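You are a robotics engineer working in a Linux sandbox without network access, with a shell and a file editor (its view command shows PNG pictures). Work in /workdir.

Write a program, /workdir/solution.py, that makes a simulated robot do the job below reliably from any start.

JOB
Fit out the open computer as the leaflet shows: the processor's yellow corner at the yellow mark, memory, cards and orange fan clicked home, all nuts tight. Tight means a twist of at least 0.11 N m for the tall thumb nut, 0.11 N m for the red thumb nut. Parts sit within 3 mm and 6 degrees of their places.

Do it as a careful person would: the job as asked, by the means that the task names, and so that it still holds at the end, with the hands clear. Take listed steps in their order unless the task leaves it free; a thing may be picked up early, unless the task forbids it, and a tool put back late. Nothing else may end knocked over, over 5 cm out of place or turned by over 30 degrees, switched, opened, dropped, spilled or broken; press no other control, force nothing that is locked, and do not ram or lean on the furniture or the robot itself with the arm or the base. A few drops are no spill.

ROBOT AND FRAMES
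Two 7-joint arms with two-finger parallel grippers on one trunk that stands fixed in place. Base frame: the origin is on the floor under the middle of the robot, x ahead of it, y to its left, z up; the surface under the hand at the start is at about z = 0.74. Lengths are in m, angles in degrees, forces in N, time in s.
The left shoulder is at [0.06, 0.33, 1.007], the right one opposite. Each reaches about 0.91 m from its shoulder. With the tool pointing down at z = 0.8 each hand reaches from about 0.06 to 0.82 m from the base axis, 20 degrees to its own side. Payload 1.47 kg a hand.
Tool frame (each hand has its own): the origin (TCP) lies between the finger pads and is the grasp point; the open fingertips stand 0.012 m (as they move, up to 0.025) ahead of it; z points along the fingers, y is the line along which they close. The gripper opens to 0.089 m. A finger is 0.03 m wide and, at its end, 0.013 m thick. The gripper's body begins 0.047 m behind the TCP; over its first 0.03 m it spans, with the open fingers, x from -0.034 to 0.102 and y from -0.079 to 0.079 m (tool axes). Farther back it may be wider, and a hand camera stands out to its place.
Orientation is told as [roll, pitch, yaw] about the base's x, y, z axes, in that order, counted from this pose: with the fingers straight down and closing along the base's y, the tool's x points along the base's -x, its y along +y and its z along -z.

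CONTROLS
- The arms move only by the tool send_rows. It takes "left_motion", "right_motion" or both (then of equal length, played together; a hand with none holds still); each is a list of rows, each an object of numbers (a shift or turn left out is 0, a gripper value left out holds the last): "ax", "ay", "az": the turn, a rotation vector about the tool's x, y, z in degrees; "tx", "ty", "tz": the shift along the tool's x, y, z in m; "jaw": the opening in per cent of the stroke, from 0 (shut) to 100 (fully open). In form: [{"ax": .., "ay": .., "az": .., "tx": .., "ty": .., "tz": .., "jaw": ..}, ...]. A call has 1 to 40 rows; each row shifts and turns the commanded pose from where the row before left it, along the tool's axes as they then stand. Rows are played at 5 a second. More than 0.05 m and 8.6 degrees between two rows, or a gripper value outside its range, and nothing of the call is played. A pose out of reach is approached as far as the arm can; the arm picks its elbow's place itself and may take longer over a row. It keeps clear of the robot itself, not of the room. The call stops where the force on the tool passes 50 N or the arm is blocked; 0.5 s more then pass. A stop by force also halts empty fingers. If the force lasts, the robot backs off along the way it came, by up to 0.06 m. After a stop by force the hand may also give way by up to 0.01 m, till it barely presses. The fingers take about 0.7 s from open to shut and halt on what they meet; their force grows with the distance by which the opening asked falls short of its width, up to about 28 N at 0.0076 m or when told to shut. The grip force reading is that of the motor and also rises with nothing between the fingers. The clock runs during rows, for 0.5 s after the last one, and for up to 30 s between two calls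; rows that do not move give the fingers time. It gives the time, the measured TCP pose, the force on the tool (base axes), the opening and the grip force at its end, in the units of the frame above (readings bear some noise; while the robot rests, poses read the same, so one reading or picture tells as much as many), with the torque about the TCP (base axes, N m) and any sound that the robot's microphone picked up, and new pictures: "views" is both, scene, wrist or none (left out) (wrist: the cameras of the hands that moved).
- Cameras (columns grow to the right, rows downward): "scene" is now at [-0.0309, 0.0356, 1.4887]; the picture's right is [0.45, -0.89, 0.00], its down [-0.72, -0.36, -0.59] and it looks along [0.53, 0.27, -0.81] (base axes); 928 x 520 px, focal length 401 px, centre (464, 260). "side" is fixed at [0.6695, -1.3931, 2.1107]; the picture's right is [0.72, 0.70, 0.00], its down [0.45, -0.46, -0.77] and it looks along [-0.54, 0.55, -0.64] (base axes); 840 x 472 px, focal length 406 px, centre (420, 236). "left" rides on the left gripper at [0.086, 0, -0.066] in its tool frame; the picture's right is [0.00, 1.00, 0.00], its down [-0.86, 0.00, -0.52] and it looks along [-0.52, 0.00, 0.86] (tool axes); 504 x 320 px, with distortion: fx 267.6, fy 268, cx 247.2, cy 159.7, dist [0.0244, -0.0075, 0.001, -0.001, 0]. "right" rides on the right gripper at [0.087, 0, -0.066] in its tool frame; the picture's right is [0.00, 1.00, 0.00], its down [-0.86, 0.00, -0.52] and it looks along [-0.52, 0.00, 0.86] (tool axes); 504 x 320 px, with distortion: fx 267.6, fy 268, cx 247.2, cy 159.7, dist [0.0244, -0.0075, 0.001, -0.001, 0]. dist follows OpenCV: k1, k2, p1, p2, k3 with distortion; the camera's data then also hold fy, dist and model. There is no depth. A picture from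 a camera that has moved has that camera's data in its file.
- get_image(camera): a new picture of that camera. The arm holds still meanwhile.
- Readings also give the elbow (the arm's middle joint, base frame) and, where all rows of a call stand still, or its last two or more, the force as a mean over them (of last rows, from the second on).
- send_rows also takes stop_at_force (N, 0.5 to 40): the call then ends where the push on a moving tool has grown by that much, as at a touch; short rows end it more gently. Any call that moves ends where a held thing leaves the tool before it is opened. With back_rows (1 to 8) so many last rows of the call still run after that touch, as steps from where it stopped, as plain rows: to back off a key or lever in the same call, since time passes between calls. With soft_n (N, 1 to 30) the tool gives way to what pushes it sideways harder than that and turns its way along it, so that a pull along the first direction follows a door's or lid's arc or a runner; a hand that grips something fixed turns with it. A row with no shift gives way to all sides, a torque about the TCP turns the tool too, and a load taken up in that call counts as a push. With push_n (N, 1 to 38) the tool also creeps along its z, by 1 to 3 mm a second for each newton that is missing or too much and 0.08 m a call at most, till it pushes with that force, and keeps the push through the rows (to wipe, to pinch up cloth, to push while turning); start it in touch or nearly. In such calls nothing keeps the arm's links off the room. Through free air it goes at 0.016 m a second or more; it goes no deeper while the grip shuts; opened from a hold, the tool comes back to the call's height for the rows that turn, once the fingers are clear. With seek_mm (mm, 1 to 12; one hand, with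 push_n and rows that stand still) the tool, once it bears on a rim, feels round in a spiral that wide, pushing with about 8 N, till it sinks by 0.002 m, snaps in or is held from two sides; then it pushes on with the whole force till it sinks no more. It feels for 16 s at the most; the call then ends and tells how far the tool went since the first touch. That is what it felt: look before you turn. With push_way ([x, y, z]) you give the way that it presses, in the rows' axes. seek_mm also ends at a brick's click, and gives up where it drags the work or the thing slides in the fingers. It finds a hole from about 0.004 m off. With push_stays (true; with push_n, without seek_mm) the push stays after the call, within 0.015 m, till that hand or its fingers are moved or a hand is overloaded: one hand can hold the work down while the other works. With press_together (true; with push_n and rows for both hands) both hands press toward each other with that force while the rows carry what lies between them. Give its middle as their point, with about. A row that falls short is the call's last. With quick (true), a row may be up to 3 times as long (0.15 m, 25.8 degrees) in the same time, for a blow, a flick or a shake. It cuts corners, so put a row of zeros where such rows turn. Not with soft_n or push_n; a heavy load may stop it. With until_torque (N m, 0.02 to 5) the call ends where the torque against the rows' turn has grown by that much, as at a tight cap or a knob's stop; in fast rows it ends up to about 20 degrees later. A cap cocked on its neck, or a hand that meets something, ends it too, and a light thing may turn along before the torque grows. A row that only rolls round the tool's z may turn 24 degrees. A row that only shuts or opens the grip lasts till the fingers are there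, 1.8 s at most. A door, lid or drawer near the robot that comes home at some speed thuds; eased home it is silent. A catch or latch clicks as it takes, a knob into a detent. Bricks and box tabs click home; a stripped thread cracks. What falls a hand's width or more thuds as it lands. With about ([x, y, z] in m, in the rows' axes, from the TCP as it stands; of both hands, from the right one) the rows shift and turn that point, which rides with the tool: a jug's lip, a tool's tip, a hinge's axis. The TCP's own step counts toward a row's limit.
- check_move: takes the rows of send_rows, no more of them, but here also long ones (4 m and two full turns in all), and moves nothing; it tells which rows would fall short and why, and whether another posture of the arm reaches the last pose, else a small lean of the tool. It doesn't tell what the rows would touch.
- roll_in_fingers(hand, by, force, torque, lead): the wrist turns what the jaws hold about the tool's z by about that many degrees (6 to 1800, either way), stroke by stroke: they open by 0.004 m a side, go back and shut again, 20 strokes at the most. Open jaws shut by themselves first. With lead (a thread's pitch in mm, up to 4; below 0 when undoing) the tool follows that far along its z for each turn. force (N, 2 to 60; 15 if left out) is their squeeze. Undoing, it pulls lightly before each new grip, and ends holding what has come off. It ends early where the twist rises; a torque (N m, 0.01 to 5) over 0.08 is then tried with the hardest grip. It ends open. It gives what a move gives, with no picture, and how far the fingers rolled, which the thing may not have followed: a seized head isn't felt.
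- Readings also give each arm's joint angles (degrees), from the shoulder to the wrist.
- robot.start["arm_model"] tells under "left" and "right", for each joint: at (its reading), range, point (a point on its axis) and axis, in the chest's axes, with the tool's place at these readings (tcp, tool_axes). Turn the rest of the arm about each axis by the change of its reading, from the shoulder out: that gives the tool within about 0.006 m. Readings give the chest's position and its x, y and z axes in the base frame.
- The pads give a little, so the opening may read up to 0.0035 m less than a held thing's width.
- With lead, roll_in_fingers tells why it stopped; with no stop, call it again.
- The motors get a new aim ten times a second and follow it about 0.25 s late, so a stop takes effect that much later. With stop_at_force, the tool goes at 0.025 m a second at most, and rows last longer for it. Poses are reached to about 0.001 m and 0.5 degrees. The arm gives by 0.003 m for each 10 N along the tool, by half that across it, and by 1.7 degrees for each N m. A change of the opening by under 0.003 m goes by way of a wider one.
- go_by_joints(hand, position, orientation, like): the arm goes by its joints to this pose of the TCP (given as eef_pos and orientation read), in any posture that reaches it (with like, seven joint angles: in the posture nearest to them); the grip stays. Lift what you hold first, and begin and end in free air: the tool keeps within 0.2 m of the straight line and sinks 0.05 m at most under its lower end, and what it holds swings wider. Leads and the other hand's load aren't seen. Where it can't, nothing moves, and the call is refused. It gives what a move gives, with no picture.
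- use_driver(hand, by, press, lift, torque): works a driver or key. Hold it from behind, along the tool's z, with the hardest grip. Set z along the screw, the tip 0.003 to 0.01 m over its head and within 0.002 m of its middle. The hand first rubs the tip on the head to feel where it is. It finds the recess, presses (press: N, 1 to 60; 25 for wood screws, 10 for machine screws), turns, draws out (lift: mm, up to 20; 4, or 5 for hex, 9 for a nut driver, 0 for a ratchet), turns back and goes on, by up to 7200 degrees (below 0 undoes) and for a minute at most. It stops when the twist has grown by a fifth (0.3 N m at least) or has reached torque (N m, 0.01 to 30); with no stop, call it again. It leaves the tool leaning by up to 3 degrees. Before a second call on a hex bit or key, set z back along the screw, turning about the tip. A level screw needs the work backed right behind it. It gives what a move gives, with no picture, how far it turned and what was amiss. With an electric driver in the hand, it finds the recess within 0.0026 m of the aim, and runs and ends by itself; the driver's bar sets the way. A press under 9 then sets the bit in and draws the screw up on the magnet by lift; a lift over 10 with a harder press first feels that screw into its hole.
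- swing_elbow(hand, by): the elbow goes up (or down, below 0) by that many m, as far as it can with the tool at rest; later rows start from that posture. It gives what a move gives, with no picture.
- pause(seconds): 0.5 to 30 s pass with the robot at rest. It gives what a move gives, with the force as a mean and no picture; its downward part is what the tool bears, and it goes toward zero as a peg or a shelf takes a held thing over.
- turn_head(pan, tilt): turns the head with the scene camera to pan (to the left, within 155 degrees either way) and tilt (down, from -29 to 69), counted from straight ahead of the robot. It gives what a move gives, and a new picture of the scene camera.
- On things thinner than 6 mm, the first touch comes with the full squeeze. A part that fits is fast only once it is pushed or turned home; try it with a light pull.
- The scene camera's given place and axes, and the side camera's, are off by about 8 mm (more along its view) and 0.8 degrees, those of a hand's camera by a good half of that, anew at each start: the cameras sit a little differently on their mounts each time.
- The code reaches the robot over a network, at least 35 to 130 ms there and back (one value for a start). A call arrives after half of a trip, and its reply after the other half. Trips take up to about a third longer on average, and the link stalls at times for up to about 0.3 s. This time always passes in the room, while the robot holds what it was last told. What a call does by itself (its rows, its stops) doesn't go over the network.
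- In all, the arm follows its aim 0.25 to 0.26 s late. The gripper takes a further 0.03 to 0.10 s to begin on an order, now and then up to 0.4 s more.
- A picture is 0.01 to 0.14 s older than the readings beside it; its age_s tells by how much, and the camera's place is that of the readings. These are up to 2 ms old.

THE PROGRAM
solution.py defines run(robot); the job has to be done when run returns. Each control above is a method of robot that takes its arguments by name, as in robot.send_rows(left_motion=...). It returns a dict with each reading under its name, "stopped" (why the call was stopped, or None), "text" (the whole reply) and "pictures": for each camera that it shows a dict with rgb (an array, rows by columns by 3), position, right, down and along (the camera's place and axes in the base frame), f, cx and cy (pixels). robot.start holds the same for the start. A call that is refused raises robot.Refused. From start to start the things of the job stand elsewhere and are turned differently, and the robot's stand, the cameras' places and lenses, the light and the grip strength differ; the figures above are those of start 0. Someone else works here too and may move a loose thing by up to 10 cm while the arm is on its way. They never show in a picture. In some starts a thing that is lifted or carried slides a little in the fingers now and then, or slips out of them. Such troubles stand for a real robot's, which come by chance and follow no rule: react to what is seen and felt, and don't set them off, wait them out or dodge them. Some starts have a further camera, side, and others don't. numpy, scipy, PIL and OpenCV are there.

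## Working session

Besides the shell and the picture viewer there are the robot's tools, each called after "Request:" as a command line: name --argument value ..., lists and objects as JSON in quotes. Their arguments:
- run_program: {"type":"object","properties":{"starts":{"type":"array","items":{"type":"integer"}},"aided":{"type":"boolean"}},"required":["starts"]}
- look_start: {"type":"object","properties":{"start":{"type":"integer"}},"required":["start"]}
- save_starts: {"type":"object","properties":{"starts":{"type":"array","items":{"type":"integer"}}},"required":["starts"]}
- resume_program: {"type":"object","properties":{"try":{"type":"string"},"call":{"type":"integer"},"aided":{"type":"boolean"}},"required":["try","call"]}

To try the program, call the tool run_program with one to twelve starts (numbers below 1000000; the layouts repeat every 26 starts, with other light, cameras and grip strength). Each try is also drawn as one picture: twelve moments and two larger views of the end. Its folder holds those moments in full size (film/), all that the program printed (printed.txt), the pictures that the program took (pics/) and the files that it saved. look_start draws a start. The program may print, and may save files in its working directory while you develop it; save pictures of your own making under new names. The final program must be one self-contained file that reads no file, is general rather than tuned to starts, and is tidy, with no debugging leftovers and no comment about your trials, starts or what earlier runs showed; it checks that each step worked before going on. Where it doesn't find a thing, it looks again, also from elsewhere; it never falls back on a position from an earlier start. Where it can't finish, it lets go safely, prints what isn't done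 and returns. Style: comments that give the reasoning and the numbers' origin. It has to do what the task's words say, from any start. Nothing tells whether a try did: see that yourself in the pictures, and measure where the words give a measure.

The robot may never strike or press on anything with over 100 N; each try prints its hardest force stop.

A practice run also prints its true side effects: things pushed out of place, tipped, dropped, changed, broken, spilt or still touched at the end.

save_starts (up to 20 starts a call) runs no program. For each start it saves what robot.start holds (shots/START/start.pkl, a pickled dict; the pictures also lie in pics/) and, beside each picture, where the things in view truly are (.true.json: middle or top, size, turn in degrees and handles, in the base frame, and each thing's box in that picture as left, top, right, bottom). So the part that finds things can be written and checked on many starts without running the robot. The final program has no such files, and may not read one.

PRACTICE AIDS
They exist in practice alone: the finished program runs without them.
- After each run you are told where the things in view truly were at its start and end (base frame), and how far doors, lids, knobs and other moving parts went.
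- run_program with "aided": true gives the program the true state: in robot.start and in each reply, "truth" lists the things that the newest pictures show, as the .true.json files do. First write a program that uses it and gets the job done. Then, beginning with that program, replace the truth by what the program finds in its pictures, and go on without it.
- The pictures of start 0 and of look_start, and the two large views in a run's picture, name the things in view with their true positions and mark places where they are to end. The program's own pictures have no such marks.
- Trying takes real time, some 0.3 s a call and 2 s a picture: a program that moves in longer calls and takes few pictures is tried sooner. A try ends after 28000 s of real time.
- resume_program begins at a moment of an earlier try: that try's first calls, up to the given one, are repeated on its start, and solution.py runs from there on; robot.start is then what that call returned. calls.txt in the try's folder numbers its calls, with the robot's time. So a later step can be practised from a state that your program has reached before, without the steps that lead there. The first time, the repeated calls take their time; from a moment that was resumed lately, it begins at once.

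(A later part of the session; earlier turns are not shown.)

View /workdir/tmp/a.png

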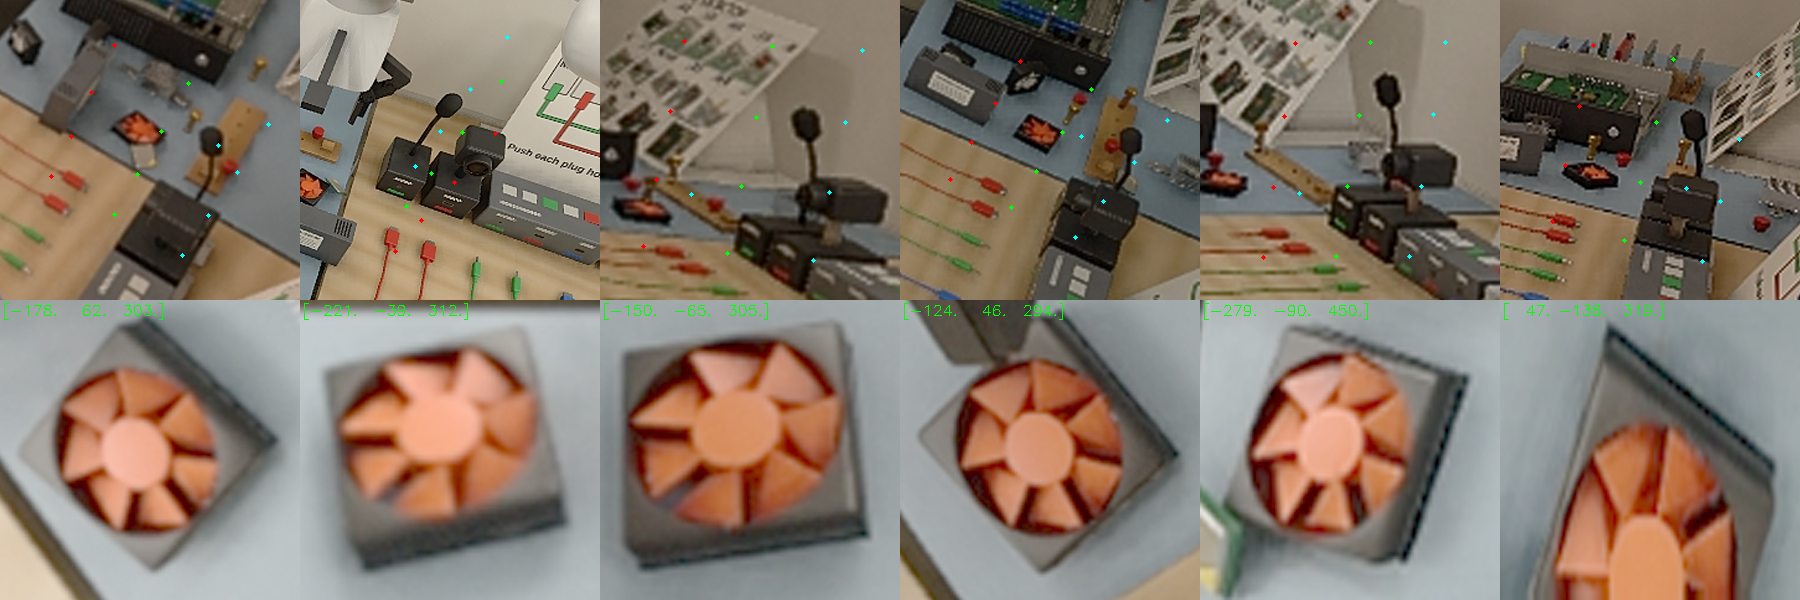

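```bash
cd /workdir && cat dev/base0.py && grep -h -o '"\?stopped"\?[^|]*|[^|]*' runs/015_start139/log.txt | sort | uniq -c | head; grep -h "roll\|snap" runs/015_start139/log.txt runs/015_start193/log.txt | cut -c1-420 | head -14; ls runs/015_start139
```

```text
import numpy as np, time, os, sys, pickle
from scipy.spatial.transform import Rotation as Rot
R0=np.diag([-1.,1,-1])
def ori2R(o): return Rot.from_euler('xyz',o,degrees=True).as_matrix()@R0
def R2ori(R): return Rot.from_matrix(R@R0).as_euler('xyz',degrees=True)
class B:
    def __init__(s,robot):
        s.r=robot; s.last=robot.start
    def pose(s,h): return np.array(s.last[h+'_eef_pos']),ori2R(s.last[h+'_orientation'])
    def rows(s,h,p,R,step=0.04,ang=8,jaw=None):
        p0,Ra=s.pose(h)
        rv=Rot.from_matrix(Ra.T@R).as_rotvec()
        n=int(max(1,np.ceil(np.linalg.norm(p-p0)/step),np.ceil(np.degrees(np.linalg.norm(rv))/ang)))
        out=[];Rc=Ra
        for i in range(n):
            t=Rc.T@((p-p0)/n); a=np.degrees(rv/n)
            row=dict(tx=t[0],ty=t[1],tz=t[2],ax=a[0],ay=a[1],az=a[2])
            if jaw is not None: row['jaw']=jaw
            out.append({k:float(v) for k,v in row.items()})
            Rc=Rc@Rot.from_rotvec(rv/n).as_matrix()
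        return out
    def move(s,h,p,o,step=0.04,jaw=None,**kw):
        R=ori2R(o) if np.ndim(o)==1 else o
        t=time.time()
        rows=s.rows(h,np.array(p,float),R,step,jaw=jaw)
        for i in range(0,len(rows),40):
            s.last=s.r.send_rows(**{h+'_motion':rows[i:i+40]},**kw)
        print('move',h,np.round(p,4),np.round(R2ori(R),1),'->',s.last[h+'_eef_pos'],s.last[h+'_orientation'],s.last['stopped'],s.last[h+'_joint angles'],len(rows),'rows t',s.last['time_s'],'real',round(time.time()-t,2))
        return s.last
    def pic(s,c):
        t=time.time()
        r=s.r.get_image(camera=c); print('pic',round(time.time()-t,2))
        return r
  roll case [-30.7   7.3  88.9] [0.2, -0.5, 24.6] F [0.0, 0.5, 0.5] [0.18, -0.05, -0.5] T [0.0, -0.01, 0.0] w 0.0278 0.0 dt 59.6 fingers rolled: 970.0 | strokes: 6
  roll case [-31.6  10.1  87.3] [-0.3, -0.4, 24.5] F [0.4, 0.2, -0.6] [0.07, 0.14, 0.12] T [-0.02, -0.04, -0.01] w 0.0278 0.0 dt 67.9 fingers rolled: 1080.0 | strokes: 7
  roll case [-31.4   7.2  85.1] [-0.8, -0.5, 23.9] F [-0.6, -0.3, -0.2] [-0.02, -0.09, 0.19] T [-0.02, -0.01, 0.03] w 0.0278 0.0 dt 67.1 fingers rolled: 1080.0 | strokes: 7
  raw {'push_n': 15, 'seek_mm': 4} case [-76.4   8.3  80.1] [-0.6, -2.0, 95.7] F [2.5, -2.2, -1.8] [-0.57, -0.18, 7.91] T [0.41, 0.2, 0.08] w 0.06 24.5 dt 8.6 the left tool went since the first touch: [-0.0001, -0.0044, -0.0022] | heard: snap | stopped in row 3 (left hand): it sank and bears again, or is held from two sides; the commanded pose is now the measured one
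  roll case [ 66.3  21.9 127.2] [-1.3, 0.1, 87.8] F [1.0, -0.3, 0.0] [0.09, 0.04, -0.06] T [-0.02, -0.04, -0.01] w 0.0328 0.1 dt 67.1 fingers rolled: 1080.0 | strokes: 7
  roll case [ 68.1  20.6 126. ] [-1.4, 0.4, 88.1] F [-0.3, 0.3, 0.0] [-0.12, 0.03, 0.02] T [-0.02, 0.0, 0.03] w 0.0328 0.1 dt 67.7 fingers rolled: 1080.0 | strokes: 7
  roll case [ 68.   20.2 126.3] [-1.5, -0.3, 68.3] F [-0.2, 0.1, 0.5] [-0.08, -0.06, -0.01] T [-0.02, 0.0, 0.01] w 0.0328 0.1 dt 11.2 fingers rolled: 11.0 | strokes: 2 | stopped: the twist at the wrist rose to the torque asked for
calls.txt
film
film.png
log.txt
pics
printed.txt
shots.pkl
solution.py
```

```bash
cd /workdir && ls && ls src dev && wc -l src/*.py
```

```text
dev
pics
runs
shots
solution.py
src
start0
tmp
dev:
__pycache__
arm0.pkl
ba.py
base0.py
build.sh
exp.py
kin0.py
lay.py
lg.sh
mos.py
off.py
ortho.py
pal.py
palfit.py
rec.py
sharp.py
show.py
sol.py
sub.py
t1.py
t2.py
t3.py
tomo.py

src:
00_head.py
10_geometry.py
20_models.py
25_colours.py
30_views.py
35_fit.py
40_search.py
   22 src/00_head.py
  177 src/10_geometry.py
  179 src/20_models.py
   86 src/25_colours.py
   84 src/30_views.py
   96 src/35_fit.py
  215 src/40_search.py
  859 total
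```

```bash
cd /workdir && cat src/00_head.py src/10_geometry.py src/20_models.py
```

```text
"""Fit out the open computer as its leaflet shows.

Every thing on the table has a model made of a few coloured solids.  The hand
cameras are calibrated on the case, the models are fitted to their pictures, and
the same models keep the grippers clear of everything.  Each part is then taken
home in a loop of look, plan, act and check, so a part that was moved, has slid
or has fallen is simply found and planned for again.

Lengths are in mm and poses are 4 x 4 matrices; only class Hand speaks to the
robot, in its metres.
"""
import heapq
import itertools

import cv2
import numpy as np
from scipy.spatial.transform import Rotation

cv2.setNumThreads(1)
TABLE = 740.0  # height of the table top, from the task
X, Y, Z = np.eye(3)
RANDOM = np.random.default_rng(0)
# ------------------------------------------------------------------ geometry

def pose(position=(0, 0, 0), turn=(0, 0, 0)):
    """Pose(s) from position(s) and rotation vector(s) in degrees."""
    position, turn = np.broadcast_arrays(np.asarray(position, float), np.asarray(turn, float))
    T = np.zeros(position.shape[:-1] + (4, 4))
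    rotation = Rotation.from_rotvec(turn.reshape(-1, 3).copy(), degrees=True)
    T[..., :3, :3] = rotation.as_matrix().reshape(turn.shape[:-1] + (3, 3))
    T[..., :3, 3] = position
    T[..., 3, 3] = 1
    return T


def spin(axis, degrees):
    return pose(turn=np.multiply.outer(degrees, axis))


def frame(z, y, position=(0, 0, 0)):
    """The pose whose z and y axes are the given perpendicular unit vectors."""
    T = pose(position)
    T[:3, :3] = np.column_stack([np.cross(y, z), y, z])
    return T


def inverse(T):
    out = T.copy()
    out[..., :3, :3] = np.swapaxes(T[..., :3, :3], -1, -2)
    out[..., :3, 3] = -np.einsum('...ji,...j->...i', T[..., :3, :3], T[..., :3, 3])
    return out


def apply(T, points):
    """Points (n, 3) carried by one pose or by each of a stack of poses."""
    return points @ np.swapaxes(T[..., :3, :3], -1, -2) + T[..., None, :3, 3]


def shifted(T, by):
    out = T.copy()
    out[..., :3, 3] += by
    return out


def nudged(T, step):
    """Pose(s) shifted by step[:3] and turned in place by step[3:], in base axes."""
    out = pose(turn=step[..., 3:]) @ T
    out[..., :3, 3] = T[..., :3, 3] + step[..., :3]
    return out


def turn_of(T):
    """Rotation vector(s) of pose(s), in degrees."""
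    flat = Rotation.from_matrix(T[..., :3, :3].reshape(-1, 3, 3)).as_rotvec(degrees=True)
    return flat.reshape(T.shape[:-2] + (3,))


def norm(v):
    return np.sqrt(np.einsum('...i,...i', v, v))


def unit(v):
    return v / (norm(v)[..., None] + 1e-12)


def angle(a, b):
    """Angle between unit vectors, in degrees."""
    return np.degrees(np.arccos(np.clip(np.sum(a * b, -1), -1, 1)))


BOX, ROD, WEDGE = range(3)


class Solids:
    """Boxes, rods (round about their z) and wedges (the half of a box at its -x -y corner)."""

    def __init__(self, T, half, kind, paint):
        self.T, self.half, self.kind, self.paint = T, half, kind, paint

    @staticmethod
    def join(many):
        return Solids(*(np.concatenate([getattr(s, name) for s in many])
                        for name in ('T', 'half', 'kind', 'paint')))

    def __getitem__(self, which):
        return Solids(self.T[which], self.half[which], self.kind[which], self.paint[which])

    def __len__(self):
        return len(self.half)

    def at(self, T):
        return Solids(T @ self.T, self.half, self.kind, self.paint)

    def corners(self):
        signs = np.array(list(itertools.product((-1, 1), repeat=3)))
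        return apply(self.T, signs * self.half[:, None])

    def contain(self, points):
        """Whether each point lies inside any of the solids."""
        p = apply(inverse(self.T), points) / self.half[:, None]
        kind = self.kind[:, None]
        return ((np.abs(p).max(-1) < 1) & ((kind != ROD) | (norm(p[..., :2]) < 1))
                & ((kind != WEDGE) | (p[..., 0] + p[..., 1] < 0))).any(0)


def cast(rays, solids):
    """Depth and index (-1 for none) of the first solid on each ray (x, y, 1) from the origin."""
    depth, index = np.full(len(rays), 1e6), np.full(len(rays), -1)
    if not len(rays):
        return depth, index
    # Only rays within the bounds of a solid's projected corners are tested against it.
    corners = solids.corners()
    ahead = corners[..., 2] > 1
    flat = corners[..., :2] / np.maximum(corners[..., 2:], 1)
    low, high = flat.min(1).astype(np.float32), flat.max(1).astype(np.float32)
    x, y = rays[:, 0].astype(np.float32), rays[:, 1].astype(np.float32)
    near = np.flatnonzero(ahead.any(1) & (low[:, 0] < x.max()) & (high[:, 0] > x.min())
                          & (low[:, 1] < y.max()) & (high[:, 1] > y.min()))
    low, high = low[near], high[near]
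    s, r = np.nonzero((x > low[:, :1]) & (x < high[:, :1]) & (y > low[:, 1:]) & (y < high[:, 1:]))
    s = near[s]
    # In a solid's own frame, scaled to the unit cube, a ray is o + t d.
    back = (inverse(solids.T)[:, :3] / solids.half[:, :, None]).transpose(1, 2, 0)
    o = back[:, 3][:, s]
    d = back[:, 0][:, s] * x[r] + back[:, 1][:, s] * y[r] + back[:, 2][:, s] + 1e-12
    middle, reach = -o / d, 1 / np.abs(d)
    enter, leave = (middle - reach).max(0), (middle + reach).min(0)
    k = np.flatnonzero(solids.kind[s] == ROD)
    a = d[0, k] ** 2 + d[1, k] ** 2
    b = -(o[0, k] * d[0, k] + o[1, k] * d[1, k]) / a
    root = np.sqrt(np.maximum(b * b - (o[0, k] ** 2 + o[1, k] ** 2 - 1) / a, 0))
    enter[k], leave[k] = np.maximum(enter[k], b - root), np.minimum(leave[k], b + root)
    k = np.flatnonzero(solids.kind[s] == WEDGE)
    slope = d[0, k] + d[1, k]
    cut = -(o[0, k] + o[1, k]) / slope
    enter[k] = np.where(slope < 0, np.maximum(enter[k], cut), enter[k])
    leave[k] = np.where(slope > 0, np.minimum(leave[k], cut), leave[k])
    k = np.flatnonzero((enter < leave) & (enter > 0))
    np.minimum.at(depth, r[k], enter[k])
    k = k[enter[k] == depth[r[k]]]
    index[r[k]] = s[k]
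    return depth, index


def clearance(moving, poses, fixed, sweep=(0, 0, 0), enough=30.0):
    """For each pose, the gap between `moving` put there and `fixed` (below 0: overlap).

    All solids count as boxes, and `moving` is smeared along its `sweep` vector (base axes).
    The gap is the widest along the 15 separating axes, and is told up to `enough`.
    """
    poses = poses.reshape(-1, 4, 4)
    out = np.full(len(poses), float(enough))
    sweep = np.broadcast_to(np.asarray(sweep, float) / 2, (len(poses), 3))
    T = poses[:, None] @ moving.T
    centre = T[..., :3, 3] + sweep[:, None]
    extent = np.einsum('pmij,mj->pmi', np.abs(T[..., :3, :3]), moving.half) + np.abs(sweep[:, None])
    other = np.einsum('fij,fj->fi', np.abs(fixed.T[:, :3, :3]), fixed.half) + enough
    near = np.ones(centre.shape[:2] + (len(fixed),), bool)
    for i in range(3):
        near &= np.abs(centre[..., i, None] - fixed.T[:, i, 3]) < extent[..., i, None] + other[:, i]
    pairs = np.argwhere(near)
    for first in range(0, len(pairs), 20000):  # in pieces, to bound the memory
        p, m, f = pairs[first:first + 20000].T
        into = np.swapaxes(fixed.T[f, :3, :3], 1, 2)
        R = (into @ T[p, m, :3, :3]).transpose(1, 2, 0)
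        c = np.einsum('nij,nj->in', into, centre[p, m] - fixed.T[f, :3, 3])
        s = np.einsum('nij,nj->in', into, sweep[p])
        a, b, A = fixed.half[f].T, moving.half[m].T, np.abs(R)
        gap = np.maximum((np.abs(c) - np.abs(s) - a - (A * b).sum(1)).max(0),
                         (np.abs((R * c[:, None]).sum(0)) - np.abs((R * s[:, None]).sum(0))
                          - b - (A * a[:, None]).sum(0)).max(0))
        for i, j in itertools.product(range(3), repeat=2):
            u, v, x, y = (i + 1) % 3, (i + 2) % 3, (j + 1) % 3, (j + 2) % 3
            wide = (np.abs(c[v] * R[u, j] - c[u] * R[v, j]) - np.abs(s[v] * R[u, j] - s[u] * R[v, j])
                    - a[u] * A[v, j] - a[v] * A[u, j] - b[x] * A[i, y] - b[y] * A[i, x])
            length = np.hypot(R[u, j], R[v, j])
            gap = np.maximum(gap, np.where(length > 0.05, wide / np.maximum(length, 0.05), -1e6))
        np.minimum.at(out, p, gap)
    return out
# -------------------------------------------------------------------- models
# All sizes were measured in the hand cameras' pictures.  A part's frame has its origin in
# the middle of the part and, when the part is home, the axes of the case.

# A paint looks different where it faces up and where it faces sideways, so it has two shades.
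SHADES, SIDE = 30, 1
(ANY, CLOTH, GREEN, BLUE, RED, YELLOW, ORANGE, WOOD, BLACK, DARK, METAL, WHITE, TEAL, GOLD,
 PRINT) = range(0, SHADES, 2)


def box(paint, x, y, z, kind=BOX):
    """Each extent is (from, to), or one number for that much to either side of 0."""
    ends = np.array([sorted(e) if np.ndim(e) else (-e, e) for e in (x, y, z)], float)
    return Solids(pose(ends.mean(1))[None], np.diff(ends).T / 2, np.array([kind]), np.array([paint]))


def rod(paint, radius, x, y, z):
    """The one coordinate that is given as (from, to) names the axis."""
    axis = [np.ndim(e) for e in (x, y, z)].index(1)
    solid = box(paint, radius, radius, np.ptp((x, y, z)[axis]) / 2, ROD)
    return solid.at(pose([np.mean(e) for e in (x, y, z)], (90 * Y, 90 * X, 0 * Z)[axis]))


def tray(paint, x, y, z, wall):
    """Four walls, given by their outer faces."""
    return Solids.join([box(paint, (x[0], x[0] + wall), y, z), box(paint, (x[1] - wall, x[1]), y, z),
                        box(paint, x, (y[0], y[0] + wall), z), box(paint, x, (y[1] - wall, y[1]), z)])


def edges_of(half, kind):
    """Points and directions along the edges of one solid, about 4 mm apart."""
    if kind == ROD:
        turn = np.linspace(0, 2 * np.pi, int(8 + half[0]), endpoint=False)
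        c, s = np.cos(turn), np.sin(turn)
        return [np.column_stack([c * half[0], s * half[0], 0 * c + z, -s, c, 0 * c])
                for z in (-half[2], half[2])]
    ring = [(-1, -1), (1, -1), (1, 1), (-1, 1)] if kind == BOX else [(-1, -1), (1, -1), (-1, 1)]
    lines = [((*a, z), (*b, z)) for a, b in zip(ring, ring[1:] + ring[:1]) for z in (-1, 1)]
    out = []
    for a, b in half * np.array(lines + [((*a, -1), (*a, 1)) for a in ring]):
        count = int(min(norm(b - a) / 4 + 0.3, 20))
        share = (np.arange(count)[:, None] + 1) / (count + 1)
        out.append(np.hstack([a + share * (b - a), np.tile(unit(b - a), (count, 1))]))
    return out


def skin_of(solids, count):
    """Points spread evenly over the outside: places, normals, paints and the area of each."""
    faces = 4 * solids.half.prod(1, keepdims=True) / solids.half
    pick = np.searchsorted(np.cumsum(faces) / faces.sum(), RANDOM.random(20 * count))
    which, axis = np.divmod(pick, 3)
    normal = np.eye(3)[axis] * RANDOM.choice((-1, 1), (len(pick), 1))
    p = np.where(normal != 0, normal, RANDOM.uniform(-1, 1, normal.shape))
    curved = (solids.kind[which] == ROD) & (axis < 2)
    p[curved, :2] = normal[curved, :2] = unit(p[curved, :2])
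    R = solids.T[which, :3, :3]
    normal = np.einsum('nij,nj->ni', R, normal)
    p = np.einsum('nij,nj->ni', R, p * solids.half[which]) + solids.T[which, :3, 3]
    keep = np.flatnonzero(solids.contain(p - 0.02 * normal) & ~solids.contain(p + 0.02 * normal))
    area = 2 * faces.sum() * len(keep) / len(p)
    # Farthest-point thinning spreads them much more evenly than chance would.
    spots, chosen = np.hstack([p, 5 * normal])[keep], [0]
    gap = norm(spots - spots[0])
    while len(chosen) < min(count, len(keep)):
        chosen.append(gap.argmax())
        gap = np.minimum(gap, norm(spots - spots[chosen[-1]]))
    keep = keep[chosen]
    return p[keep], normal[keep], solids.paint[which[keep]], area / len(keep)


class Model:
    """The solids of a thing, with sample points on their edges and on their outside."""

    def __init__(self, name, solids, points=160, loose=True, yaw=180):
        self.name, self.solids, self.loose, self.yaw = name, Solids.join(solids), loose, yaw
        edges = [np.vstack(edges_of(h, k)) for h, k in zip(self.solids.half, self.solids.kind)]
        self.edge_point = np.vstack([apply(T, e[:, :3]) for T, e in zip(self.solids.T, edges)])
        self.edge_way = np.vstack([e[:, 3:] @ T[:3, :3].T for T, e in zip(self.solids.T, edges)])
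        self.skin, self.normal, self.paint, self.area = skin_of(self.solids, points)
        self.shades = np.union1d(self.paint, self.paint + SIDE)
        self.corners = self.solids.corners().reshape(-1, 3)
        self.radius = norm(self.corners).max()
        # Turned about its first solid, which is its most striking one, it looks much the same.
        pivot = pose(self.solids.T[0, :3, 3])
        turns = [0 * Z, 180 * Z, 180 * X, 180 * Y, 90 * Z, -90 * Z, 90 * X, -90 * X]
        self.lookalikes = pivot @ pose(turn=turns[:8 if loose else 1 + yaw // 180]) @ inverse(pivot)


def fitting(paint, x, y, top):
    """A glossy block on the board; its sides mirror the board's green."""
    return Solids.join([box(GREEN, x, y, (12, top - 2)), box(paint, x, y, (top - 2, top))])


SOCKET = (-81, 7.6)
CASE = Model('case', [
    box(METAL, (-165.5, 153), 135, (0, 7)),
    box(GREEN, (-162.5, 36.2), (-126, 76.2), (7, 11.7)),
    *(box(METAL, (-165.5, 153), (133.3 * s, 135.2 * s), (7, 25.2)) for s in (-1, 1)),
    box(METAL, (-165.5, -163.8), 135.2, (7, 93.6)),
    box(BLACK, (153, 165), 134.5, (0, 93.6)),
    Solids.join([
        box(BLACK, 22.4, 22.4, (12, 14)), box(GOLD, 16.35, 16.35, (14, 14.2)),
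        *(box(BLACK, (11, 22.2), (20, 22.2), (12, 19)).at(spin(Z, a)) for a in (0, 90, 180, 270)),
        *(box(BLACK, (20, 22.2), (11, 22.2), (12, 19)).at(spin(Z, a)) for a in (0, 90, 180, 270)),
        *(rod(paint, 2.3, x, 0, z) for x in (-50, 50) for paint, z in ((GREEN, (12, 31)), (METAL, (31, 33))))
    ]).at(pose((*SOCKET, 0))),
    box(YELLOW, (-115.5, -97.3), (-26.8, -8.7), (11.7, 12.2), WEDGE),
    *(rod(paint, 2.6, -111 + 12 * k, 55.8, z) for k in range(6) for paint, z in ((GREEN, (12, 20)), (METAL, (20, 21)))),
    *(fitting(BLUE, (x - 4.55, x + 4.55), (-62.6, 77.7), 18.5) for x in (-1.7, 22.3)),
    fitting(WHITE, (-126.7, -35.2), (-73.2, -64.2), 18.4),
    fitting(WHITE, (-126.7, -97.3), (-117.3, -108.3), 18.4),
    fitting(DARK, (-20.2, 14), (-115.5, -86.4), 17.8),
    fitting(METAL, (-163.8, -152.2), (-41.3, 60.5), 29.5),
    *(tray(BLACK, (40.7, 148), (y - 8.4, y + 8.4), (7, 32), 2.6) for y in (45.7, 69.7, 93.7)),
    *(box(BLACK, (43, 146), (y - 6, y + 6), (7, 7.1)) for y in (45.7, 69.7, 93.7)),
    *(tray(BLACK, (105.3, 137.4), (y - 33.7, y + 33.7), (7, 27.2), 2.8) for y in (-16.4, -92.9)),
    *(rod(METAL, radius, 66.3, y, z) for y in (21.5, 117.9) for radius, z in ((4.4, (7, 77)), (2.5, (77, 93)))),
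    tray(METAL, (-160, -1.7), (77.8, 126), (7, 24), 3)], points=700, loose=False)

PROCESSOR = Model('processor', [
    box(GREEN, 19, 19, (-2.25, -0.75)), box(METAL, 16.5, 16.5, (-0.75, 2.25)),
    box(YELLOW, (-16.3, -3.8), (-16.3, -3.8), (2, 2.3), WEDGE)])
SINK = Model('heat sink', [
    box(METAL, 27, 27, (-11, 17.6)), box(METAL, 60, 9, (-12.5, -10.5)), box(ORANGE, 18, 18, (-17.5, -12.5)),
    *(rod(BLACK, 2.6, x, 0, (-12.55, -10.45)) for x in (-50, 50))])
TALL_NUT = Model('tall thumb nut', [
    rod(GOLD, 8.7, 0, 0, (12, 23)), rod(GOLD, 5.1, 0, 0, (-23.5, 12)), rod(BLACK, 2.5, 0, 0, (-23.55, -22))])
RED_NUT = Model('red thumb nut', [
    rod(RED, 10.5, 0, 0, (-0.6, 9.5)), rod(RED, 6.6, 0, 0, (-10, -0.6)), rod(BLACK, 2.5, 0, 0, (-10.05, -9))])
TOP_FAN = Model('orange fan', [box(BLACK, 29.7, 29.7, (-9.5, 9.2)), rod(ORANGE, 27, 0, 0, (0, 9.4))])
MEMORY = Model('memory stick', [
    box(BLUE, 3.1, 66.2, (-9, 16.5)), box(GREEN, 0.8, 66.2, (-16.5, -9)),
    box(WHITE, 3.15, 20.5, (-3, 9.8))])
GRAPHICS = Model('graphics card', [
    box(RED, (-72, 73), (4.8, 6.4), (-24.6, 27.7)), box(GOLD, (-33.9, 49.1), (4.8, 6.4), (-32, -24.6)),
    box(METAL, (-73, -72), (-8.7, 8), (-24.6, 32)), box(RED, (-42, 52), (-8.3, 4.8), (-20, 24.6)),
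    rod(BLACK, 18.5, 4.7, (-8.4, 0), 2)])
NETWORK = Model('network card', [
    box(GREEN, (-35.5, 36.5), (4.8, 6.4), (-24.6, 28)), box(GOLD, (2, 23.2), (4.8, 6.4), (-32, -24.6)),
    box(METAL, (-36.5, -35.5), (-8.7, 8), (-24.6, 32)), box(DARK, (-1.9, 24), (-1.6, 4.8), (-2.4, 23.3)),
    box(METAL, (-35.5, -17.7), (-7.8, 4.8), (-12.3, 1.2))])
CASE_FAN = Model('case fan', [box(BLACK, 12.2, 29.5, 29.6), rod(METAL, 11.5, (-12.4, 12.4), 0, 0)])
DISK = Model('disk drive', [
    box(METAL, 50, 4.7, 35), box(WHITE, 36, 4.75, (-20, 13)), box(TEAL, 36, 4.75, (13, 25))])
BAR = Model('clamp bar', [box(YELLOW, 9, 60, 5), *(rod(BLACK, 2.8, 0, y, (-5.05, 5.05)) for y in (-48.2, 48.2))])
SUPPLY = Model('power supply', [box(DARK, 74.8, 20, 41), box(WHITE, 35.5, 20.05, (-12.7, 27))])

RACK = Model('rack', [
    box(WOOD, 143.5, 80.5, (0, 10.5)),
    *(box(WOOD, (x - 4.5, x + 4.5), 70, (10, 18.5)) for x in (-126.5, -84.5)),
    *(box(WOOD, (x - 8, x + 8), (46 * s, 63 * s), (10, 30)) for x in (-126.5, -84.5) for s in (-1, 1)),
    box(WOOD, (-46, -37), (-15.5, 18.5), (10, 18.5)), box(WOOD, (-57, -38), (45.5, 56.5), (10, 19)),
    box(WOOD, (-4, 5), 48, (10, 18.5)), box(WOOD, (-14, -6), 41, (10, 23)),
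    *(box(WOOD, (x - 8.5, x + 8.5), 54, (10, 25.7)) for x in (42.3, 84.3, 126.3))], points=300, loose=False)
PEG_BOARD = Model('peg board', [box(WOOD, 110, 24.8, (0, 9.7)), box(WOOD, (75, 95.5), 10, (9.7, 18))], loose=False)
LEAFLET = Model('leaflet', [
    box(WHITE, (0, 4), 209, (4, 340)).at(spin(Y, 30)), box(PRINT, (-0.1, 1), 200, (13, 330)).at(spin(Y, 30)),
    box(WHITE, (0, 180), 209, (0, 4))], points=400, loose=False, yaw=15)
# Where parts normally stand in the rack; a search begins there as well as everywhere else.
RACK_SLOTS = {MEMORY: pose([(-126.8, 0, 28), (-84.8, 0, 28)]), NETWORK: pose([(-48.8, 13, 44)], -90 * Z),
              GRAPHICS: pose([(-6.2, 7.5, 44)], -90 * Z), DISK: pose([(x, 0, 47) for x in (42.5, 84.5, 126.5)], 90 * Z)}


def fingertip(width):
    """How far the fingertips stand ahead of the TCP; they swing on 55 mm links."""
    return np.sqrt(55 ** 2 - (width / 2 - 9.035) ** 2) - 30.039


def fingers(width):
    y, tip = width / 2, fingertip(width)
    one = Solids.join([box(ANY, 16, (y, y + 6), (tip - 41, tip)), box(ANY, 9, (y, y + 12.5), (tip - 41, tip - 5)),
                       box(ANY, 15, (y, y + 17), (tip - 52, tip - 38)),
                       box(ANY, 15, (y, y + 30), (tip - 70, tip - 52))])
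    return Solids.join([one, one.at(spin(Z, 180))])


PALM = Solids.join([box(ANY, (-27, 36), 51, (-155, -47)), box(ANY, 8, 85, (-90, -44)),
                    box(ANY, (-57, -27), 17, (-120, -84)), rod(ANY, 42, 0, 0, (-270, -155))])
CAMERA = Solids.join([box(ANY, (73, 111), 21, (-100, -67)), box(ANY, (36, 90), 17, (-128, -95))])
```

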